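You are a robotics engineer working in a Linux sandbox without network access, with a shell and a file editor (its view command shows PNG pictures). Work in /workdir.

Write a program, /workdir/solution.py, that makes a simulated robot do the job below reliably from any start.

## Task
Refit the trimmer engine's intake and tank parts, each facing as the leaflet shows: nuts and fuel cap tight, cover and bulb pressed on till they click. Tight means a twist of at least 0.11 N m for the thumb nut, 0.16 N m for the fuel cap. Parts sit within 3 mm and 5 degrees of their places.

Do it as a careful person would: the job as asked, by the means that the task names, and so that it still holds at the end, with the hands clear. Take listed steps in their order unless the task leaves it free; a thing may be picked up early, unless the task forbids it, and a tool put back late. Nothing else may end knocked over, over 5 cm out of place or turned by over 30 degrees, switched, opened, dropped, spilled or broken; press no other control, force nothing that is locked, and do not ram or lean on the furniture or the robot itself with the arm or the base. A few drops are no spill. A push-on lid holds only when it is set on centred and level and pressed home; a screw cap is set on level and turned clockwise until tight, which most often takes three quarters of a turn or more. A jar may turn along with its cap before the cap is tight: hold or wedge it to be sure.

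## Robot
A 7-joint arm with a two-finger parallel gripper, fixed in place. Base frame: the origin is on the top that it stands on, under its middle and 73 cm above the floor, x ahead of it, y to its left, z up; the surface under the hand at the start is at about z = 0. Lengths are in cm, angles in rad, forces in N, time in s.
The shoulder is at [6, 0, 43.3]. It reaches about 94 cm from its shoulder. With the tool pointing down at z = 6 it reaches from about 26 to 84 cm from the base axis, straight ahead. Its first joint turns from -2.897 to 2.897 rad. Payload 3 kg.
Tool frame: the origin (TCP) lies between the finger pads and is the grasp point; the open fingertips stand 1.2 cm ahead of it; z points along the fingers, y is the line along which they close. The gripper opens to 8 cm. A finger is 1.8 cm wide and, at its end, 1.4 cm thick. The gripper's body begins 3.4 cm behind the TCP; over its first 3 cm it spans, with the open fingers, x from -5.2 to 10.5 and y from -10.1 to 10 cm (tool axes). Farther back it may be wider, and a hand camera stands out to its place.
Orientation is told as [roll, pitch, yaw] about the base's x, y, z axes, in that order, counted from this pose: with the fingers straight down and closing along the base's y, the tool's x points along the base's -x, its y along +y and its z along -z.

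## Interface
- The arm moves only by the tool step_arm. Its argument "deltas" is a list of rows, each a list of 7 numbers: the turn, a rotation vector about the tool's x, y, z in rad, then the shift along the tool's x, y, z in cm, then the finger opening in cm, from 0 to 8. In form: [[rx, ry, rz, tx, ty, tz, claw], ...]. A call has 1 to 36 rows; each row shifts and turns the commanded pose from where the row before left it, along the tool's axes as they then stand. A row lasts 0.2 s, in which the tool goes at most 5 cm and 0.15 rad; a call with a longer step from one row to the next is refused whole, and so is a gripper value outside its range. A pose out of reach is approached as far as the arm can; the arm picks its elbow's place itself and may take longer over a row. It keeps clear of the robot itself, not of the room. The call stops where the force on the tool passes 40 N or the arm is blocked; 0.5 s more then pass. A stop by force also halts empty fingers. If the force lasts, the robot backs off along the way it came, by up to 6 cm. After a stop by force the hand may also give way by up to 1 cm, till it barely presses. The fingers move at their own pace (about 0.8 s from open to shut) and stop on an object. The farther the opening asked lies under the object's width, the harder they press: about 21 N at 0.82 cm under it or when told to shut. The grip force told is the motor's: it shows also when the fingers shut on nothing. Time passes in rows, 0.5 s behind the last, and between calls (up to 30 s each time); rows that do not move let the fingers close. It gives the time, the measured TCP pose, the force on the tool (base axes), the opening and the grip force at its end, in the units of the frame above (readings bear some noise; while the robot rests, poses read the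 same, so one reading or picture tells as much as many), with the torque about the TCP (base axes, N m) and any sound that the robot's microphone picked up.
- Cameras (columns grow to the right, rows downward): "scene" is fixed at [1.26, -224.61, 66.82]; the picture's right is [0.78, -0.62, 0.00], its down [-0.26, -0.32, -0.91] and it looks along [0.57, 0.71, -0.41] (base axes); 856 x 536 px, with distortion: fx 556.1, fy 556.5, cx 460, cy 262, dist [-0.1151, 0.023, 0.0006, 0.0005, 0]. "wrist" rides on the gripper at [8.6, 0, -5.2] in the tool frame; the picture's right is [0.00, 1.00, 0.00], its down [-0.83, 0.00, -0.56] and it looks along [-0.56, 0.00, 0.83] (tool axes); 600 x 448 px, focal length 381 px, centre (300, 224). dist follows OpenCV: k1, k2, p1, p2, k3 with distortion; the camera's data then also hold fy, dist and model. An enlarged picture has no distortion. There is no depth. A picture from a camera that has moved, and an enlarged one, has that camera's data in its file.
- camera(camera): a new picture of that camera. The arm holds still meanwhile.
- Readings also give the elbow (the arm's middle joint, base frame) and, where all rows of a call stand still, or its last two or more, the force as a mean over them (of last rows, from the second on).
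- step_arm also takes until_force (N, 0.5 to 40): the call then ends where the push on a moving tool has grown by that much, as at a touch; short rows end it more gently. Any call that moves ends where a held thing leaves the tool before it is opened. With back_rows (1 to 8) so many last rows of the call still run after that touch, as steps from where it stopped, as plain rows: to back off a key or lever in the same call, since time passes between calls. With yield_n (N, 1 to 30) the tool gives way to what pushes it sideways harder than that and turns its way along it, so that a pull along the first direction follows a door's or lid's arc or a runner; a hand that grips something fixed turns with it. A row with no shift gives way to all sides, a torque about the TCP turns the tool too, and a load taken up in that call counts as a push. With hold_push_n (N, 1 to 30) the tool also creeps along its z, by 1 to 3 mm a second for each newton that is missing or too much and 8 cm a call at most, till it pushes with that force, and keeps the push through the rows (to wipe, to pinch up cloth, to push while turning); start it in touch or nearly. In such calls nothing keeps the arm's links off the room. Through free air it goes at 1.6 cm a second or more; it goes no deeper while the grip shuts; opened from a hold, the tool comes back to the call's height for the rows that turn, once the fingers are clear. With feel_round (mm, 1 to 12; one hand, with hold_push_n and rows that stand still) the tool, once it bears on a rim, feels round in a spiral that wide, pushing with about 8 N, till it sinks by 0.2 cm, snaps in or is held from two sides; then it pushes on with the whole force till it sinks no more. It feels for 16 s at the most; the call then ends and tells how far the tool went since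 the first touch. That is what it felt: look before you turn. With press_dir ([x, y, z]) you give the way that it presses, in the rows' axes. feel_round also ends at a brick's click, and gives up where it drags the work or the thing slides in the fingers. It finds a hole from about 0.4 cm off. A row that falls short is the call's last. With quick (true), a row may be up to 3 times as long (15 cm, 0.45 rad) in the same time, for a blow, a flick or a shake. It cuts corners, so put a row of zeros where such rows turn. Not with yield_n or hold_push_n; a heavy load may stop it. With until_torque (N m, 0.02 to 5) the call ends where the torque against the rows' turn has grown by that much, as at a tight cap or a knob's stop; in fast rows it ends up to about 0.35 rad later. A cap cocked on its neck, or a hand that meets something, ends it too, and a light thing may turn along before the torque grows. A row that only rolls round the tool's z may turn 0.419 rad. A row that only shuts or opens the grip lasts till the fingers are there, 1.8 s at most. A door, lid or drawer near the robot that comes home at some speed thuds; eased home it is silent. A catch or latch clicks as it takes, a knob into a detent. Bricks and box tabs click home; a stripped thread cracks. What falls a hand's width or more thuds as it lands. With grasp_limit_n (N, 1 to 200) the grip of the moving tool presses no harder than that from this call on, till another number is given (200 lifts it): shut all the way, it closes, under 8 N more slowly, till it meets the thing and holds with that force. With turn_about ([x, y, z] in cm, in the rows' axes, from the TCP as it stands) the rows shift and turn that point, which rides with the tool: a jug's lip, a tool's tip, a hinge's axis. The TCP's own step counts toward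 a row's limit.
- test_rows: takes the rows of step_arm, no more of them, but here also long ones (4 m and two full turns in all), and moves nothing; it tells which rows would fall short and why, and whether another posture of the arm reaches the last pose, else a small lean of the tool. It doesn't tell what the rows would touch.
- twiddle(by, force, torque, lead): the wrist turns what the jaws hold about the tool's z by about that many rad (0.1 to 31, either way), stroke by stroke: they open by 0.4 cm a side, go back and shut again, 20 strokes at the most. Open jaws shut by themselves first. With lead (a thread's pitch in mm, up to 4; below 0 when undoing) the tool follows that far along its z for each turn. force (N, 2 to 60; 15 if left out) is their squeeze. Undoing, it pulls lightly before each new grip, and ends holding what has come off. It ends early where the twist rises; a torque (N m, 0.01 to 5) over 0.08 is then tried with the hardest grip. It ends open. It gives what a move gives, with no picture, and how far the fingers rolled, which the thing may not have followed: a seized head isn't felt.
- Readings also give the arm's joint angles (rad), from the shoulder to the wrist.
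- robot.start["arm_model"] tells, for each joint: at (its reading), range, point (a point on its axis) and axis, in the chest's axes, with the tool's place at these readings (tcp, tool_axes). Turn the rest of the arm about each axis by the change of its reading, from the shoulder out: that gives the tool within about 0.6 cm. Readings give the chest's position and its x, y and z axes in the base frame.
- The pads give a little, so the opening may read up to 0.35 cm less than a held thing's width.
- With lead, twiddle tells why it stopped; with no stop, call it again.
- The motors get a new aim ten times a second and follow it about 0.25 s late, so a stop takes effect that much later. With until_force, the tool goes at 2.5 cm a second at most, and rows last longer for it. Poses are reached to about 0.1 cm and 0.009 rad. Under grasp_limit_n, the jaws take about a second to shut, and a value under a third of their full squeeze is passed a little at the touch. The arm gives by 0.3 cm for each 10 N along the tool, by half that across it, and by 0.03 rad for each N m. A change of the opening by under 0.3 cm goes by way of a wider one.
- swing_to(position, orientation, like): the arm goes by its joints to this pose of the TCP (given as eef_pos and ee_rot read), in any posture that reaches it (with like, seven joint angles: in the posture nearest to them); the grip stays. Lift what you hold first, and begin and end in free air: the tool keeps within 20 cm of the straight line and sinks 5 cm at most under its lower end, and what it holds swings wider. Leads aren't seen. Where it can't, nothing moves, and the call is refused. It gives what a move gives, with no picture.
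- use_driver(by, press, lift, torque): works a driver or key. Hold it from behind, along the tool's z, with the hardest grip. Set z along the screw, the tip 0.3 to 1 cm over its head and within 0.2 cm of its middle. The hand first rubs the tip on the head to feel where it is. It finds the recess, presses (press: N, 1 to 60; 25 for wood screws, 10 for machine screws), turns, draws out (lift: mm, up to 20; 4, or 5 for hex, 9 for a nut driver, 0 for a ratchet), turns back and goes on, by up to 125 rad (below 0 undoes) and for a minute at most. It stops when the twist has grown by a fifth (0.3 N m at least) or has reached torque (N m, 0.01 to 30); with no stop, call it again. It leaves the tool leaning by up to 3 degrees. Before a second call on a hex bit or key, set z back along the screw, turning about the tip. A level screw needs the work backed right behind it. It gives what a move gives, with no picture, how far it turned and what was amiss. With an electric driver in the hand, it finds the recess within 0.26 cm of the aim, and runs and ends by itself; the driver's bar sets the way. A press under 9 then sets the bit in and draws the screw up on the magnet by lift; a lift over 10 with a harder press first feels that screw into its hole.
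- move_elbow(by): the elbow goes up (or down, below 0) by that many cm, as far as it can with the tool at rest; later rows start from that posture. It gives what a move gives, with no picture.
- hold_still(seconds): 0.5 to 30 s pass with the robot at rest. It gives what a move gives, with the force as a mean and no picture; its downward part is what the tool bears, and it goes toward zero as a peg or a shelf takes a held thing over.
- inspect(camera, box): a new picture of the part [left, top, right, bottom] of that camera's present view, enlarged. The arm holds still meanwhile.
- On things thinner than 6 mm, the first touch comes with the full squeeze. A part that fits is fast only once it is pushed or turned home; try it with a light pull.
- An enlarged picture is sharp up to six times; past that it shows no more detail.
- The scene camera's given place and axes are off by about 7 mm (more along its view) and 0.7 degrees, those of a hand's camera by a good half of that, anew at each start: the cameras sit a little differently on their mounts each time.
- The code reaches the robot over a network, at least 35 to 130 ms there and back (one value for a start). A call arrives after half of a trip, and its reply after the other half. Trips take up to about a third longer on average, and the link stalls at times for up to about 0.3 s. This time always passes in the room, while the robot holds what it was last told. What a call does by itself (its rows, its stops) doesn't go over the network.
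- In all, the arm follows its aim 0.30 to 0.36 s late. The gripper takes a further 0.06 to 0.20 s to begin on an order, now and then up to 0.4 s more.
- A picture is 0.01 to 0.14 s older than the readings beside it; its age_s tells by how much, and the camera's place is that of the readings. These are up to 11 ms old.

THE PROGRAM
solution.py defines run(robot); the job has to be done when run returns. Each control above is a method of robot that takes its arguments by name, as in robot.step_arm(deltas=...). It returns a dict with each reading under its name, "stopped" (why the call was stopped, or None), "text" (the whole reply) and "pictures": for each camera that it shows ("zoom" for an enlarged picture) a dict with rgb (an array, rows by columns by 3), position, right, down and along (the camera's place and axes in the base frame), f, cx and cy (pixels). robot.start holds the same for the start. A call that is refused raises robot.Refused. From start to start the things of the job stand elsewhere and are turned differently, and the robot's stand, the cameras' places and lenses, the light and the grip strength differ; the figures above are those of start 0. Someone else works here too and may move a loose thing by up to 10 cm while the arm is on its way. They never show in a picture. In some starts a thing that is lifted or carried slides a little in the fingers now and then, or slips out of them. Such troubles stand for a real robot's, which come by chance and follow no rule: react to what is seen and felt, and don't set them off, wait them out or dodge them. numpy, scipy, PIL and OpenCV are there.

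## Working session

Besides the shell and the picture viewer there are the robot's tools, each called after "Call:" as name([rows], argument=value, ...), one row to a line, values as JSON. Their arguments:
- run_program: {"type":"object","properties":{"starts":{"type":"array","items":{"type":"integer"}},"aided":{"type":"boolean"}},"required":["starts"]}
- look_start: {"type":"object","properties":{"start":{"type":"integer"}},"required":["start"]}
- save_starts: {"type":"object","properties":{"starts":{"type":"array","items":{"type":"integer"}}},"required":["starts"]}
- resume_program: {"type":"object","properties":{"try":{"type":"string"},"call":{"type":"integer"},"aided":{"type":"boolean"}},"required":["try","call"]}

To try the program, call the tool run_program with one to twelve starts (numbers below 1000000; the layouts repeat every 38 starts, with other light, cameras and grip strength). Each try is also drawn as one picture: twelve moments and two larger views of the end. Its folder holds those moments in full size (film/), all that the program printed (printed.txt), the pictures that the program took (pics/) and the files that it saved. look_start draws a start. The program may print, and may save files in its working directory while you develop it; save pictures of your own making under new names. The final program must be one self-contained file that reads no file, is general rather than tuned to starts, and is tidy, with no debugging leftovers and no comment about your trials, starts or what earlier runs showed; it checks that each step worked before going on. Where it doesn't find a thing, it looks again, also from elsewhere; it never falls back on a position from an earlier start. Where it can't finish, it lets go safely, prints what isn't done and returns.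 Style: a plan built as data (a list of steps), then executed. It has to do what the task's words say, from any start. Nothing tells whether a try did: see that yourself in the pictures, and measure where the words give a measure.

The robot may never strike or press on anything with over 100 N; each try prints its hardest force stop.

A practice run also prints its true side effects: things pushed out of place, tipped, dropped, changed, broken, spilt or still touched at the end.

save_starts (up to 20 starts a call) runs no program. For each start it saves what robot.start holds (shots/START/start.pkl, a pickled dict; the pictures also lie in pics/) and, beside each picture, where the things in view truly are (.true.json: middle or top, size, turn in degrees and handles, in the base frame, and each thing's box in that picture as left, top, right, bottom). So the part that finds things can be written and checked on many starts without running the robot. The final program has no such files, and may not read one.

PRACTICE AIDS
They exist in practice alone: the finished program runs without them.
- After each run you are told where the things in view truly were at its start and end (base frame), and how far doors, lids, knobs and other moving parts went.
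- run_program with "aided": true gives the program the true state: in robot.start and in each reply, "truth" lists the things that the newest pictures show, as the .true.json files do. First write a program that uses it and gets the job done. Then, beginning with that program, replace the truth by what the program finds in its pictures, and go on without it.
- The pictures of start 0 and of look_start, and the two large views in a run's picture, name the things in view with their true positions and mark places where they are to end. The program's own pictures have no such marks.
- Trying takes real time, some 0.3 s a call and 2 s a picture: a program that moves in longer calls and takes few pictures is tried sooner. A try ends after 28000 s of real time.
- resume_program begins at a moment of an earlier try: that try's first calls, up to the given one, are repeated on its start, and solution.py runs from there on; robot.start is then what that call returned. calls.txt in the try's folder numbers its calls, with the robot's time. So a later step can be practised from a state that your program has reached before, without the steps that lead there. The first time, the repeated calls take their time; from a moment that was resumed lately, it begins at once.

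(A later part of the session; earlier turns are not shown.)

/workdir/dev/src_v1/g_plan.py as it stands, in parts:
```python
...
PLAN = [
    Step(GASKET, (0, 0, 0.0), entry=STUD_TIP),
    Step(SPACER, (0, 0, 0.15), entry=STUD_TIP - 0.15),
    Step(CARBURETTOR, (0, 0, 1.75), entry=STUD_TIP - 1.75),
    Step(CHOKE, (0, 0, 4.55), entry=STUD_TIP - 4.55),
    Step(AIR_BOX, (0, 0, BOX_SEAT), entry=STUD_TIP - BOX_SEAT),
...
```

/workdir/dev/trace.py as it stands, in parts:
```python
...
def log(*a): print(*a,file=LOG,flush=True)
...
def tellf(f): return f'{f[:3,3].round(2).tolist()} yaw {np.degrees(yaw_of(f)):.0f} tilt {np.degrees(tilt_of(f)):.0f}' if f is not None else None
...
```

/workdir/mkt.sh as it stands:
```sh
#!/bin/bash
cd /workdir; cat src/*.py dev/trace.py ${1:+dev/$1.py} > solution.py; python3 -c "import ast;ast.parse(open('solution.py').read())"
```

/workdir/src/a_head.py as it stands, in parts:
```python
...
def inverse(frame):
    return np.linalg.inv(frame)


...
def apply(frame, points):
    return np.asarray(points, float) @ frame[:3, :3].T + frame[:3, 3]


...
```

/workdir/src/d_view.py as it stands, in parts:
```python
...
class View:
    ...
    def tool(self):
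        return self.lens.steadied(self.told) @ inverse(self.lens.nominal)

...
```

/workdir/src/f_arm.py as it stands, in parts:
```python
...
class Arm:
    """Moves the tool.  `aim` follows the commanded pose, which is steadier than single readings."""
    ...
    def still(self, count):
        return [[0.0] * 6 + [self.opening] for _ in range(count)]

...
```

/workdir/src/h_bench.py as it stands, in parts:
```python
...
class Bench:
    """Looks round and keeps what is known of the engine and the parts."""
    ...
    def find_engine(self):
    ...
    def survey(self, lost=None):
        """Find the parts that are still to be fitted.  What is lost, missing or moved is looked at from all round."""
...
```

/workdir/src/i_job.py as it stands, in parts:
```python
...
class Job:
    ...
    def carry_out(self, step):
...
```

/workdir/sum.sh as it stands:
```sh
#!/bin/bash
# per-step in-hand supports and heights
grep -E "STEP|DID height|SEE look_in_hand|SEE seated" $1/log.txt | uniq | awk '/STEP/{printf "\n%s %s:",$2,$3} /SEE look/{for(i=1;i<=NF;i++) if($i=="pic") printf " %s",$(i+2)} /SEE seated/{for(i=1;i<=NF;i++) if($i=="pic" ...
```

Call:
run_program(starts=[14,16,20,22,24,29])

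```text
start 14: the program ran to its end; ended at 1487 s after 985 calls; force stops 0; side effects: none; picture: runs/029_start14/film.png
truly, at the start (base frame, cm): intake gasket middle [38.0, -15.0, 3.1], turned 45.0 degrees; spacer block middle [37.5, 0.0, 2.0], turned 45.0 degrees; carburettor middle [29.2, -7.9, 2.6], turned 45.0 degrees; choke plate middle [44.2, -8.8, 3.8], turned 45.0 degrees; air box middle [25.5, 4.2, 1.9], turned 45.0 degrees; air filter middle [68.9, 30.8, 2.2], turned 45.0 degrees; fuel strainer middle [83.4, 30.4, 2.5], turned 45.0 degrees; thumb nut middle [73.2, 20.2, 2.1], turned 45.0 degrees; thumb nut middle [77.4, 24.4, 2.1], turned 45.0 degrees; filter cover middle [61.5, 38.9, 2.6], turned 45.0 degrees; fuel cap middle [77.8, 38.2, 2.7], turned 45.0 degrees; primer bulb middle [71.1, 44.9, 2.6], turned 45.0 degrees; trimmer engine middle [50.4, 16.8, 9.5], turned 45.0 degrees; brown work board middle [50.9, 15.6, 1.5], turned 45.0 degrees
truly, at the end (base frame, cm): spacer block middle [46.1, 20.3, 12.0], turned 45.0 degrees; carburettor middle [46.3, 20.1, 14.1], turned 44.0 degrees; air box middle [46.1, 20.3, 16.7], turned 44.0 degrees; filter cover middle [46.1, 20.3, 18.3], turned 44.0 degrees; fuel cap middle [54.2, 8.2, 11.1], turned 47.0 degrees; primer bulb middle [58.7, 12.7, 11.4], turned 60.0 degrees; trimmer engine middle [50.3, 16.8, 9.5], turned 45.0 degrees; brown work board middle [50.9, 15.6, 1.5], turned 45.0 degrees; leaflet middle [30.6, 37.8, 13.3], turned 42.0 degrees
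carburettor: a move was cut short (stopped in row 24: the held thing left the tool; the commanded pose is now the measured one)
carburettor: a move was cut short (stopped in row 1: the held thing left the tool; the commanded pose is now the measured one)
air filter: it is not where it was last seen
All parts are fitted.

start 16: the program ran to its end; ended at 999 s after 534 calls; force stops 0; side effects: none; picture: runs/029_start16/film.png
truly, at the start (base frame, cm): intake gasket middle [38.0, -15.0, 3.1], turned 45.0 degrees; spacer block middle [37.5, 0.0, 2.0], turned 45.0 degrees; carburettor middle [29.2, -7.9, 2.6], turned 45.0 degrees; choke plate middle [44.2, -8.8, 3.8], turned 45.0 degrees; air box middle [25.5, 4.2, 1.9], turned 45.0 degrees; air filter middle [68.9, 30.8, 2.2], turned 45.0 degrees; fuel strainer middle [83.4, 30.4, 2.5], turned 45.0 degrees; thumb nut middle [73.2, 20.2, 2.1], turned 45.0 degrees; thumb nut middle [77.4, 24.4, 2.1], turned 45.0 degrees; filter cover middle [61.5, 38.9, 2.6], turned 45.0 degrees; fuel cap middle [77.8, 38.2, 2.7], turned 45.0 degrees; primer bulb middle [71.1, 44.9, 2.6], turned 45.0 degrees; trimmer engine middle [50.4, 16.8, 9.5], turned 45.0 degrees; leaflet middle [29.0, 38.1, 13.3], turned 52.0 degrees; brown work board middle [50.9, 15.6, 1.5], turned 45.0 degrees
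truly, at the end (base frame, cm): intake gasket middle [46.2, 20.3, 11.1], turned 45.0 degrees; spacer block middle [46.2, 20.3, 12.0], turned 45.0 degrees; carburettor middle [46.4, 20.1, 14.1], turned 45.0 degrees; air box middle [46.2, 20.4, 16.7], turned 45.0 degrees; filter cover middle [46.2, 20.4, 18.3], turned 45.0 degrees; fuel cap middle [54.2, 8.2, 11.1], turned 49.0 degrees; primer bulb middle [58.8, 12.7, 11.4], turned 60.0 degrees; trimmer engine middle [50.3, 16.8, 9.5], turned 45.0 degrees; brown work board middle [50.9, 15.6, 1.5], turned 45.0 degrees; leaflet middle [29.0, 38.1, 13.3], turned 52.0 degrees
truly, parts that move: white mailer left front ear turns from 90 (shut) to 0 (open) degrees: -0 at the start, -0 to -0 on the way, -0 at the end; white mailer front wall turns from 90 (shut) to 0 (open) degrees: 0 at the start, 0 to 0 on the way, 0 at the end; white mailer left inner wall turns from 90 (shut) to 0 (open) degrees: -0 at the start, -0 to -0 on the way, -0 at the end
All parts are fitted.

start 20: the program ran to its end; ended at 1096 s after 649 calls; force stops 0; side effects: none; picture: runs/029_start20/film.png
truly, at the start (base frame, cm): intake gasket middle [38.0, -15.0, 3.1], turned 45.0 degrees; spacer block middle [37.5, 0.0, 2.0], turned 45.0 degrees; carburettor middle [29.2, -7.9, 2.6], turned 45.0 degrees; choke plate middle [44.2, -8.8, 3.8], turned 45.0 degrees; air box middle [25.5, 4.2, 1.9], turned 45.0 degrees; air filter middle [68.9, 30.8, 2.2], turned 45.0 degrees; fuel strainer middle [83.4, 30.4, 2.5], turned 45.0 degrees; thumb nut middle [73.2, 20.2, 2.1], turned 45.0 degrees; thumb nut middle [77.4, 24.4, 2.1], turned 45.0 degrees; filter cover middle [61.5, 38.9, 2.6], turned 45.0 degrees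; fuel cap middle [77.8, 38.2, 2.7], turned 45.0 degrees; primer bulb middle [71.1, 44.9, 2.6], turned 45.0 degrees; trimmer engine middle [50.4, 16.8, 9.5], turned 45.0 degrees; brown work board middle [50.9, 15.6, 1.5], turned 45.0 degrees; leaflet middle [26.4, 32.3, 13.3], turned 51.0 degrees
truly, at the end (base frame, cm): spacer block middle [46.2, 20.3, 12.0], turned 44.0 degrees; carburettor middle [46.4, 20.2, 14.1], turned 44.0 degrees; air box middle [46.2, 20.3, 16.7], turned 44.0 degrees; filter cover middle [46.2, 20.3, 18.3], turned 44.0 degrees; fuel cap middle [54.3, 8.2, 11.1], turned 47.0 degrees; primer bulb middle [58.8, 12.7, 11.4], turned 60.0 degrees; trimmer engine middle [50.4, 16.8, 9.5], turned 45.0 degrees; brown work board middle [50.9, 15.6, 1.5], turned 45.0 degrees; leaflet middle [26.4, 32.3, 13.3], turned 51.0 degrees
truly, parts that move: white mailer left front ear turns from 90 (shut) to 0 (open) degrees: -0 at the start, -0 to -0 on the way, -0 at the end; white mailer front wall turns from 90 (shut) to 0 (open) degrees: 0 at the start, 0 to 0 on the way, 0 at the end; white mailer left inner wall turns from 90 (shut) to 0 (open) degrees: -0 at the start, -0 to -0 on the way, -0 at the end
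spacer block: it is not where it was last seen
All parts are fitted.

start 22: the program ran to its end; ended at 1104 s after 584 calls; force stops 0; side effects: none; picture: runs/029_start22/film.png
truly, at the start (base frame, cm): intake gasket middle [38.0, -15.0, 3.1], turned 45.0 degrees; spacer block middle [37.5, 0.0, 2.0], turned 45.0 degrees; carburettor middle [29.2, -8.0, 2.6], turned 45.0 degrees; choke plate middle [44.2, -8.8, 3.8], turned 45.0 degrees; air box middle [25.5, 4.2, 1.9], turned 45.0 degrees; air filter middle [68.9, 30.8, 2.2], turned 45.0 degrees; fuel strainer middle [83.4, 30.4, 2.5], turned 45.0 degrees; thumb nut middle [73.2, 20.2, 2.1], turned 45.0 degrees; thumb nut middle [77.4, 24.4, 2.1], turned 45.0 degrees; filter cover middle [61.5, 38.9, 2.6], turned 45.0 degrees; fuel cap middle [77.8, 38.2, 2.7], turned 45.0 degrees; primer bulb middle [71.1, 44.9, 2.6], turned 45.0 degrees; leaflet middle [33.4, 42.6, 13.3], turned 42.0 degrees; trimmer engine middle [50.4, 16.8, 9.5], turned 45.0 degrees; brown work board middle [50.9, 15.6, 1.5], turned 45.0 degrees
truly, at the end (base frame, cm): intake gasket middle [46.2, 20.4, 11.1], turned 45.0 degrees; spacer block middle [46.1, 20.4, 12.0], turned 45.0 degrees; carburettor middle [46.4, 20.2, 14.1], turned 45.0 degrees; air box middle [46.2, 20.4, 16.7], turned 44.0 degrees; filter cover middle [46.2, 20.4, 18.3], turned 45.0 degrees; fuel cap middle [54.3, 8.2, 11.1], turned 50.0 degrees; primer bulb middle [58.8, 12.7, 11.4], turned 59.0 degrees; trimmer engine middle [50.4, 16.8, 9.5], turned 45.0 degrees; brown work board middle [50.9, 15.6, 1.5], turned 45.0 degrees; leaflet middle [33.4, 42.6, 13.3], turned 42.0 degrees
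All parts are fitted.

start 24: the program ran to its end; ended at 1043 s after 578 calls; force stops 0; side effects: none; picture: runs/029_start24/film.png
truly, at the start (base frame, cm): intake gasket middle [38.0, -15.0, 3.1], turned 45.0 degrees; spacer block middle [37.5, 0.0, 2.0], turned 45.0 degrees; carburettor middle [29.2, -7.9, 2.6], turned 45.0 degrees; choke plate middle [44.2, -8.8, 3.8], turned 45.0 degrees; air box middle [25.5, 4.2, 1.9], turned 45.0 degrees; air filter middle [68.9, 30.8, 2.2], turned 45.0 degrees; fuel strainer middle [83.4, 30.4, 2.5], turned 45.0 degrees; thumb nut middle [73.2, 20.2, 2.1], turned 45.0 degrees; thumb nut middle [77.4, 24.4, 2.1], turned 45.0 degrees; filter cover middle [61.5, 38.9, 2.6], turned 45.0 degrees; fuel cap middle [77.8, 38.2, 2.7], turned 45.0 degrees; primer bulb middle [71.1, 44.9, 2.6], turned 45.0 degrees; trimmer engine middle [50.4, 16.8, 9.5], turned 45.0 degrees; brown work board middle [50.9, 15.6, 1.5], turned 45.0 degrees
truly, at the end (base frame, cm): intake gasket middle [46.1, 20.3, 11.1], turned 43.0 degrees; spacer block middle [46.1, 20.3, 12.0], turned 45.0 degrees; carburettor middle [46.3, 20.1, 14.1], turned 45.0 degrees; air box middle [46.2, 20.4, 16.7], turned 45.0 degrees; filter cover middle [46.2, 20.4, 18.3], turned 45.0 degrees; fuel cap middle [54.2, 8.2, 11.1], turned 50.0 degrees; primer bulb middle [58.8, 12.7, 11.4], turned 59.0 degrees; trimmer engine middle [50.4, 16.8, 9.5], turned 45.0 degrees; brown work board middle [50.9, 15.6, 1.5], turned 45.0 degrees; leaflet middle [26.8, 32.4, 13.3], turned 51.0 degrees
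truly, parts that move: white mailer left front ear turns from 90 (shut) to 0 (open) degrees: -0 at the start, -0 to -0 on the way, -0 at the end; white mailer front wall turns from 90 (shut) to 0 (open) degrees: 0 at the start, 0 to 0 on the way, 0 at the end; white mailer left inner wall turns from 90 (shut) to 0 (open) degrees: -0 at the start, -0 to -0 on the way, -0 at the end
All parts are fitted.

start 29: the program ran to its end; ended at 1095 s after 631 calls; force stops 0; side effects: none; picture: runs/029_start29/film.png
truly, at the start (base frame, cm): intake gasket middle [38.0, -15.0, 3.1], turned 45.0 degrees; spacer block middle [37.5, 0.0, 2.0], turned 45.0 degrees; carburettor middle [29.2, -7.9, 2.6], turned 45.0 degrees; choke plate middle [44.2, -8.8, 3.8], turned 45.0 degrees; air box middle [25.5, 4.2, 1.9], turned 45.0 degrees; air filter middle [68.9, 30.8, 2.2], turned 45.0 degrees; fuel strainer middle [83.4, 30.4, 2.5], turned 45.0 degrees; thumb nut middle [73.2, 20.2, 2.1], turned 45.0 degrees; thumb nut middle [77.4, 24.4, 2.1], turned 45.0 degrees; filter cover middle [61.5, 38.9, 2.6], turned 45.0 degrees; fuel cap middle [77.8, 38.2, 2.7], turned 45.0 degrees; primer bulb middle [71.1, 44.9, 2.6], turned 45.0 degrees; trimmer engine middle [50.4, 16.8, 9.5], turned 45.0 degrees; brown work board middle [50.9, 15.6, 1.5], turned 45.0 degrees
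truly, at the end (base frame, cm): intake gasket middle [46.1, 20.3, 11.1], turned 46.0 degrees; spacer block middle [46.1, 20.3, 12.0], turned 45.0 degrees; carburettor middle [46.4, 20.2, 14.1], turned 45.0 degrees; air box middle [46.2, 20.4, 16.7], turned 45.0 degrees; filter cover middle [46.2, 20.4, 18.3], turned 45.0 degrees; fuel cap middle [54.3, 8.2, 11.1], turned 47.0 degrees; primer bulb middle [58.8, 12.7, 11.4], turned 60.0 degrees; trimmer engine middle [50.4, 16.8, 9.5], turned 45.0 degrees; brown work board middle [50.9, 15.6, 1.5], turned 45.0 degrees; leaflet middle [32.3, 43.4, 13.3], turned 35.0 degrees
air box: a move was cut short (stopped in row 7: the held thing left the tool; the commanded pose is now the measured one)
All parts are fitted.
```

```bash
cd /workdir; cp -r src dev/src_v2; for r in 14 20 29; do echo == $r; grep -E "TROUBLE|examine|rearrange|set_down|best_setting|free_hand|DID survey|CPU" runs/029_start$r/log.txt | cut -c1-200; done; grep -c UNREACH runs/029*/log.txt; ./sum.sh runs/029_start22; grep -E "best_grasp" runs/029_start14/log.txt runs/029_start29/log.txt | cut -d: -f2
```

```text
== 14
DID survey   call 123
TROUBLE set_on carburettor a move was cut short (stopped in row 24: the held thing left the tool; the commanded pose is now the measured one) call 181
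DID free_hand   
DID examine carburettor  at [29.2, -8.0, 2.5] credit 0.03 [25.35, -8.27, 1.78] yaw -45 tilt 90 pic 142
DID examine carburettor  at [43.0, 5.8, 5.0] credit 0.68 [43.16, 5.72, 2.32] yaw 44 tilt 0 pic 147
DID survey   call 301
DID best_setting carburettor  [38.7, -0.6, 3.6] yaw0.79 roll0.00 lean0.00 part [40.16, 0.87, 1.16] yaw 45 tilt 0
TROUBLE set_down  a move was cut short (stopped in row 1: the held thing left the tool; the commanded pose is now the measured one) call 314
DID free_hand   
DID examine carburettor  at [43.4, 5.5, 3.7] credit 0.67 [42.35, 4.99, 2.01] yaw 36 tilt 17 pic 217
DID survey   call 427
DID best_setting carburettor  [38.7, -0.6, 2.7] yaw0.79 roll0.00 lean0.00 part [38.55, -0.4, 1.16] yaw 45 tilt 0
DID set_down   
DID examine carburettor  at [38.7, -0.6, 2.5] credit 0.65 [38.51, -0.36, 1.14] yaw 45 tilt 0 pic 276
DID survey   call 542
DID rearrange carburettor  
TROUBLE take air filter it is not where it was last seen call 768
DID free_hand   
DID examine air filter  at [75.9, 28.2, 2.2] credit 0.87 [75.9, 28.19, 1.14] yaw -133 tilt 0 pic 333
DID survey   call 839
CPU 209.684600068
== 20
DID survey   call 127
TROUBLE take spacer block it is not where it was last seen call 154
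DID free_hand   
DID examine spacer block  at [39.0, -6.6, 2.0] credit 0.79 [39.02, -6.58, 1.22] yaw -137 tilt 0 pic 141
DID survey   call 255
CPU 52.924011767
== 29
DID survey   call 121
TROUBLE fit air box a move was cut short (stopped in row 7: the held thing left the tool; the commanded pose is now the measured one) call 225
DID free_hand   
DID examine air box  at [25.5, 4.3, 1.9] credit 0.63 [25.52, 4.32, 1.19] yaw 45 tilt 0 pic 138
DID survey   call 307
CPU 52.243410944
runs/029_start14/log.txt:0
runs/029_start16/log.txt:0
runs/029_start20/log.txt:0
runs/029_start22/log.txt:0
runs/029_start24/log.txt:0
runs/029_start29/log.txt:0

intake gasket: 0.89 0.9 0.79 0.79 h=6.70 0.78 0.74 h=2.79 S=0.75
spacer block: 0.91 0.89 0.85 0.89 h=1.43 S=0.66
carburettor : 0.73 0.78 0.78 0.79 h=0.02 S=0.77
choke plate: 0.85 0.86 0.84 0.85 h=2.26 0.88 0.88 h=2.15 0.87 0.88 h=2.27 0.88 0.88 h=0.92 0.82 0.82 h=0.33 S=0.79
air box: 0.83 0.84 0.73 0.72 h=1.82 0.69 0.71 h=0.07 S=0.69
thumb nut: 0.87 0.88 0.83 0.84 h=0.95 0.88 0.89 h=0.57 S=0.71
thumb nut: 0.89 0.89 0.86 0.87 h=0.99 0.88 0.88 h=0.55 S=0.78
air filter: 0.86 0.9 0.86 0.9 h=0.01 S=0.87
filter cover: 0.76 0.76 0.73 0.74 h=0.61 S=0.74
fuel strainer: 0.71 0.71 0.67 0.69 h=0.52 S=0.63
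primer bulb: 0.84 0.89 0.8 0.82 h=0.90 0.8 0.82 h=-0.02 S=0.8
fuel cap: 0.65 0.74 0.83 0.86 h=0.62 S=0.82
DID best_grasp intake gasket  w3.20 play1.6 [38.0, -14.9, 3.5] yaw0.79 roll-0.00 lean0.00
DID best_grasp spacer block  w3.20 play1.6 [37.5, 0.0, 2.8] yaw0.79 roll0.00 lean-0.00
DID best_grasp carburettor  w5.40 play1.6 [29.0, -7.8, 3.4] yaw-0.78 roll0.00 lean-0.00
DID best_grasp carburettor  
DID best_grasp carburettor  w3.88 play1.6 [41.7, 4.3, 4.8] yaw0.77 roll0.00 lean-0.00
DID best_grasp carburettor  
DID best_grasp carburettor  w5.79 play1.6 [42.2, 4.4, 3.4] yaw0.62 roll0.05 lean-0.30
DID best_grasp carburettor  w5.40 play1.6 [38.5, -0.4, 3.3] yaw-0.79 roll0.00 lean-0.00
DID best_grasp choke plate  w3.40 play1.6 [43.2, -9.8, 3.7] yaw0.79 roll0.00 lean0.00
DID best_grasp air box  w5.40 play1.6 [25.6, 4.4, 2.7] yaw0.79 roll-0.00 lean0.30
DID best_grasp thumb nut  w1.50 play1.6 [77.4, 24.4, 3.2] yaw0.52 roll0.00 lean-0.00
DID best_grasp thumb nut  w1.50 play1.6 [73.1, 20.2, 3.2] yaw0.52 roll0.00 lean0.00
DID best_grasp air filter  w4.10 play1.6 [68.9, 30.8, 3.2] yaw0.79 roll-0.00 lean-0.00
DID best_grasp air filter  w4.10 play1.6 [75.9, 28.2, 3.2] yaw0.82 roll-0.00 lean0.00
DID best_grasp filter cover  w5.40 play1.6 [61.5, 38.9, 3.3] yaw0.79 roll-0.00 lean0.00
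DID best_grasp fuel strainer  w3.05 play1.6 [83.1, 30.4, 3.8] yaw0.26 roll0.00 lean-0.50
DID best_grasp primer bulb  w2.35 play1.6 [70.9, 44.9, 2.7] yaw0.52 roll-0.00 lean-0.20
DID best_grasp fuel cap  w4.25 play1.6 [77.6, 38.1, 3.5] yaw0.52 roll0.00 lean-0.40
DID best_grasp intake gasket  w3.20 play1.6 [38.1, -14.9, 3.5] yaw0.79 roll-0.00 lean0.00
DID best_grasp spacer block  w3.20 play1.6 [37.5, 0.1, 2.8] yaw0.78 roll0.00 lean-0.00
DID best_grasp carburettor  w5.40 play1.6 [29.0, -7.7, 3.4] yaw-0.78 roll-0.00 lean-0.00
DID best_grasp choke plate  w3.40 play1.6 [43.2, -9.8, 3.7] yaw0.78 roll0.00 lean-0.00
DID best_grasp air box  w5.40 play1.6 [25.6, 4.4, 2.7] yaw0.79 roll-0.00 lean0.30
DID best_grasp air box  w5.40 play1.6 [25.6, 4.5, 2.7] yaw0.79 roll-0.01 lean0.30
DID best_grasp thumb nut  w1.50 play1.6 [77.4, 24.5, 3.2] yaw0.52 roll-0.00 lean0.00
DID best_grasp thumb nut  w1.50 play1.6 [73.2, 20.2, 3.2] yaw0.52 roll0.00 lean0.00
DID best_grasp air filter  w4.10 play1.6 [68.9, 30.8, 3.2] yaw0.79 roll-0.00 lean-0.00
DID best_grasp filter cover  w5.40 play1.6 [61.5, 39.0, 3.3] yaw0.79 roll-0.00 lean0.00
DID best_grasp fuel strainer  w3.05 play1.6 [83.2, 30.4, 3.9] yaw0.26 roll0.00 lean-0.50
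DID best_grasp primer bulb  w2.35 play1.6 [71.0, 45.0, 2.7] yaw0.52 roll-0.00 lean-0.20
DID best_grasp fuel cap  w4.25 play1.6 [77.6, 38.2, 3.5] yaw0.52 roll0.00 lean-0.40
```

View /workdir/runs/029_start14/film.png

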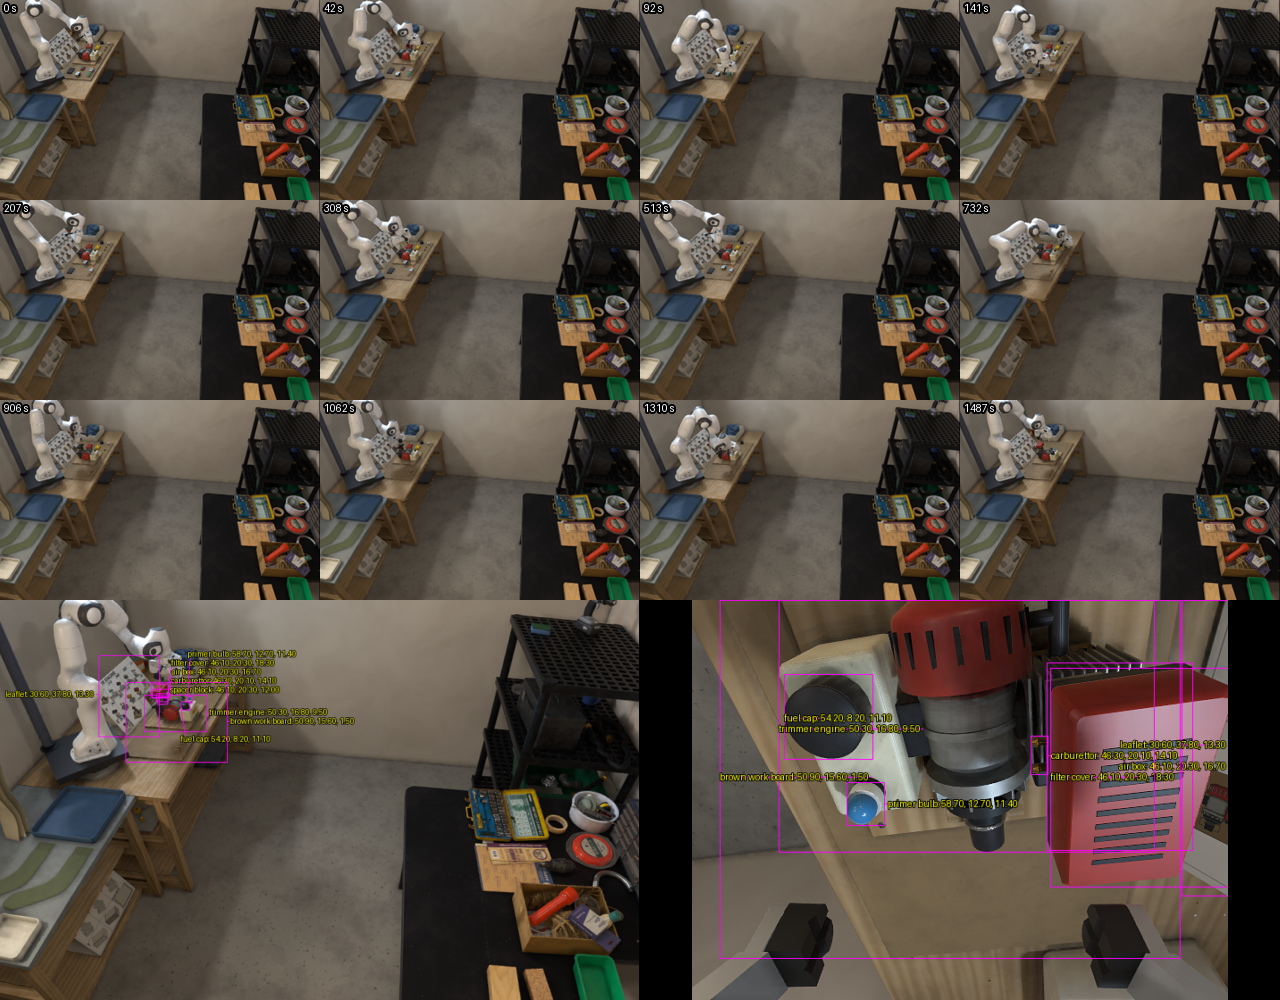

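```bash
cd /workdir; cat > dev/fumble.py <<'EOF'
FUSE=[None]; DROPPED=set(); RNG=[]; SHARE=0.45
_send=Arm.send
def f_send(self,rows,**o):
    if FUSE[0] is None or self.opening: return _send(self,rows,**o)
    if FUSE[0]>=len(rows):
        FUSE[0]-=len(rows); return _send(self,rows,**o)
    n=FUSE[0]; FUSE[0]=None; gap=self.gap
    rows=rows[:n]+[r[:6]+[min(round(gap+1,2),8)] for r in (rows+self.still(2))[n:n+2]]
    _send(self,rows); log('FUMBLE',n,self.tool[:3,3]); _send(self,self.still(3))
    return 'fumbled'
Arm.send=f_send
_tff=Job.take_for_fitting
def f_tff(self,step):
    FUSE[0]=None; _tff(self,step)
    if step not in DROPPED and RNG[0].random()<SHARE: FUSE[0]=int(RNG[0].integers(7,32))
    DROPPED.add(step)
Job.take_for_fitting=f_tff
_lih=Job.look_in_hand
def f_lih(self,*a,**k):
    FUSE[0]=None; return _lih(self,*a,**k)
Job.look_in_hand=f_lih
_wide=Arm.call; TRUTH={}
def f_call(self,control,**k):
    r=_wide(self,control,**k)
    if control=='camera':
        for t in r.get('truth',[]): TRUTH[t['name'],tuple(np.round(t['centre']))]=t
    return r
Arm.call=f_call
_survey=Bench.survey
def f_survey(self,lost=None):
    TRUTH.clear(); _survey(self,lost)
    if lost: log('TRUTH',[(t['name'],t['centre'],t.get('tilt'),apply(inverse(self.engine),t['centre']).round(1).tolist()) for t in TRUTH.values() if t['name']==lost.part.name],'believed',tellf(self.loose.get(lost)))
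Bench.survey=f_survey
def _run(robot):
    RNG.append(np.random.default_rng(int(abs(robot.start['eef_pos'][0]*1000+robot.start['force'][0]*7919))))
    job=Job(robot); job.bench.find_engine(); job.bench.survey(); skip=0
    for k,step in enumerate(PLAN):
        if k<skip: continue
        try: job.carry_out(step)
        except Trouble as t:
            print('FAILED',t); log('FAILED',t)
            if 0<k<5: skip=9
EOF
./mkt.sh fumble
```

```text
(no output)
```

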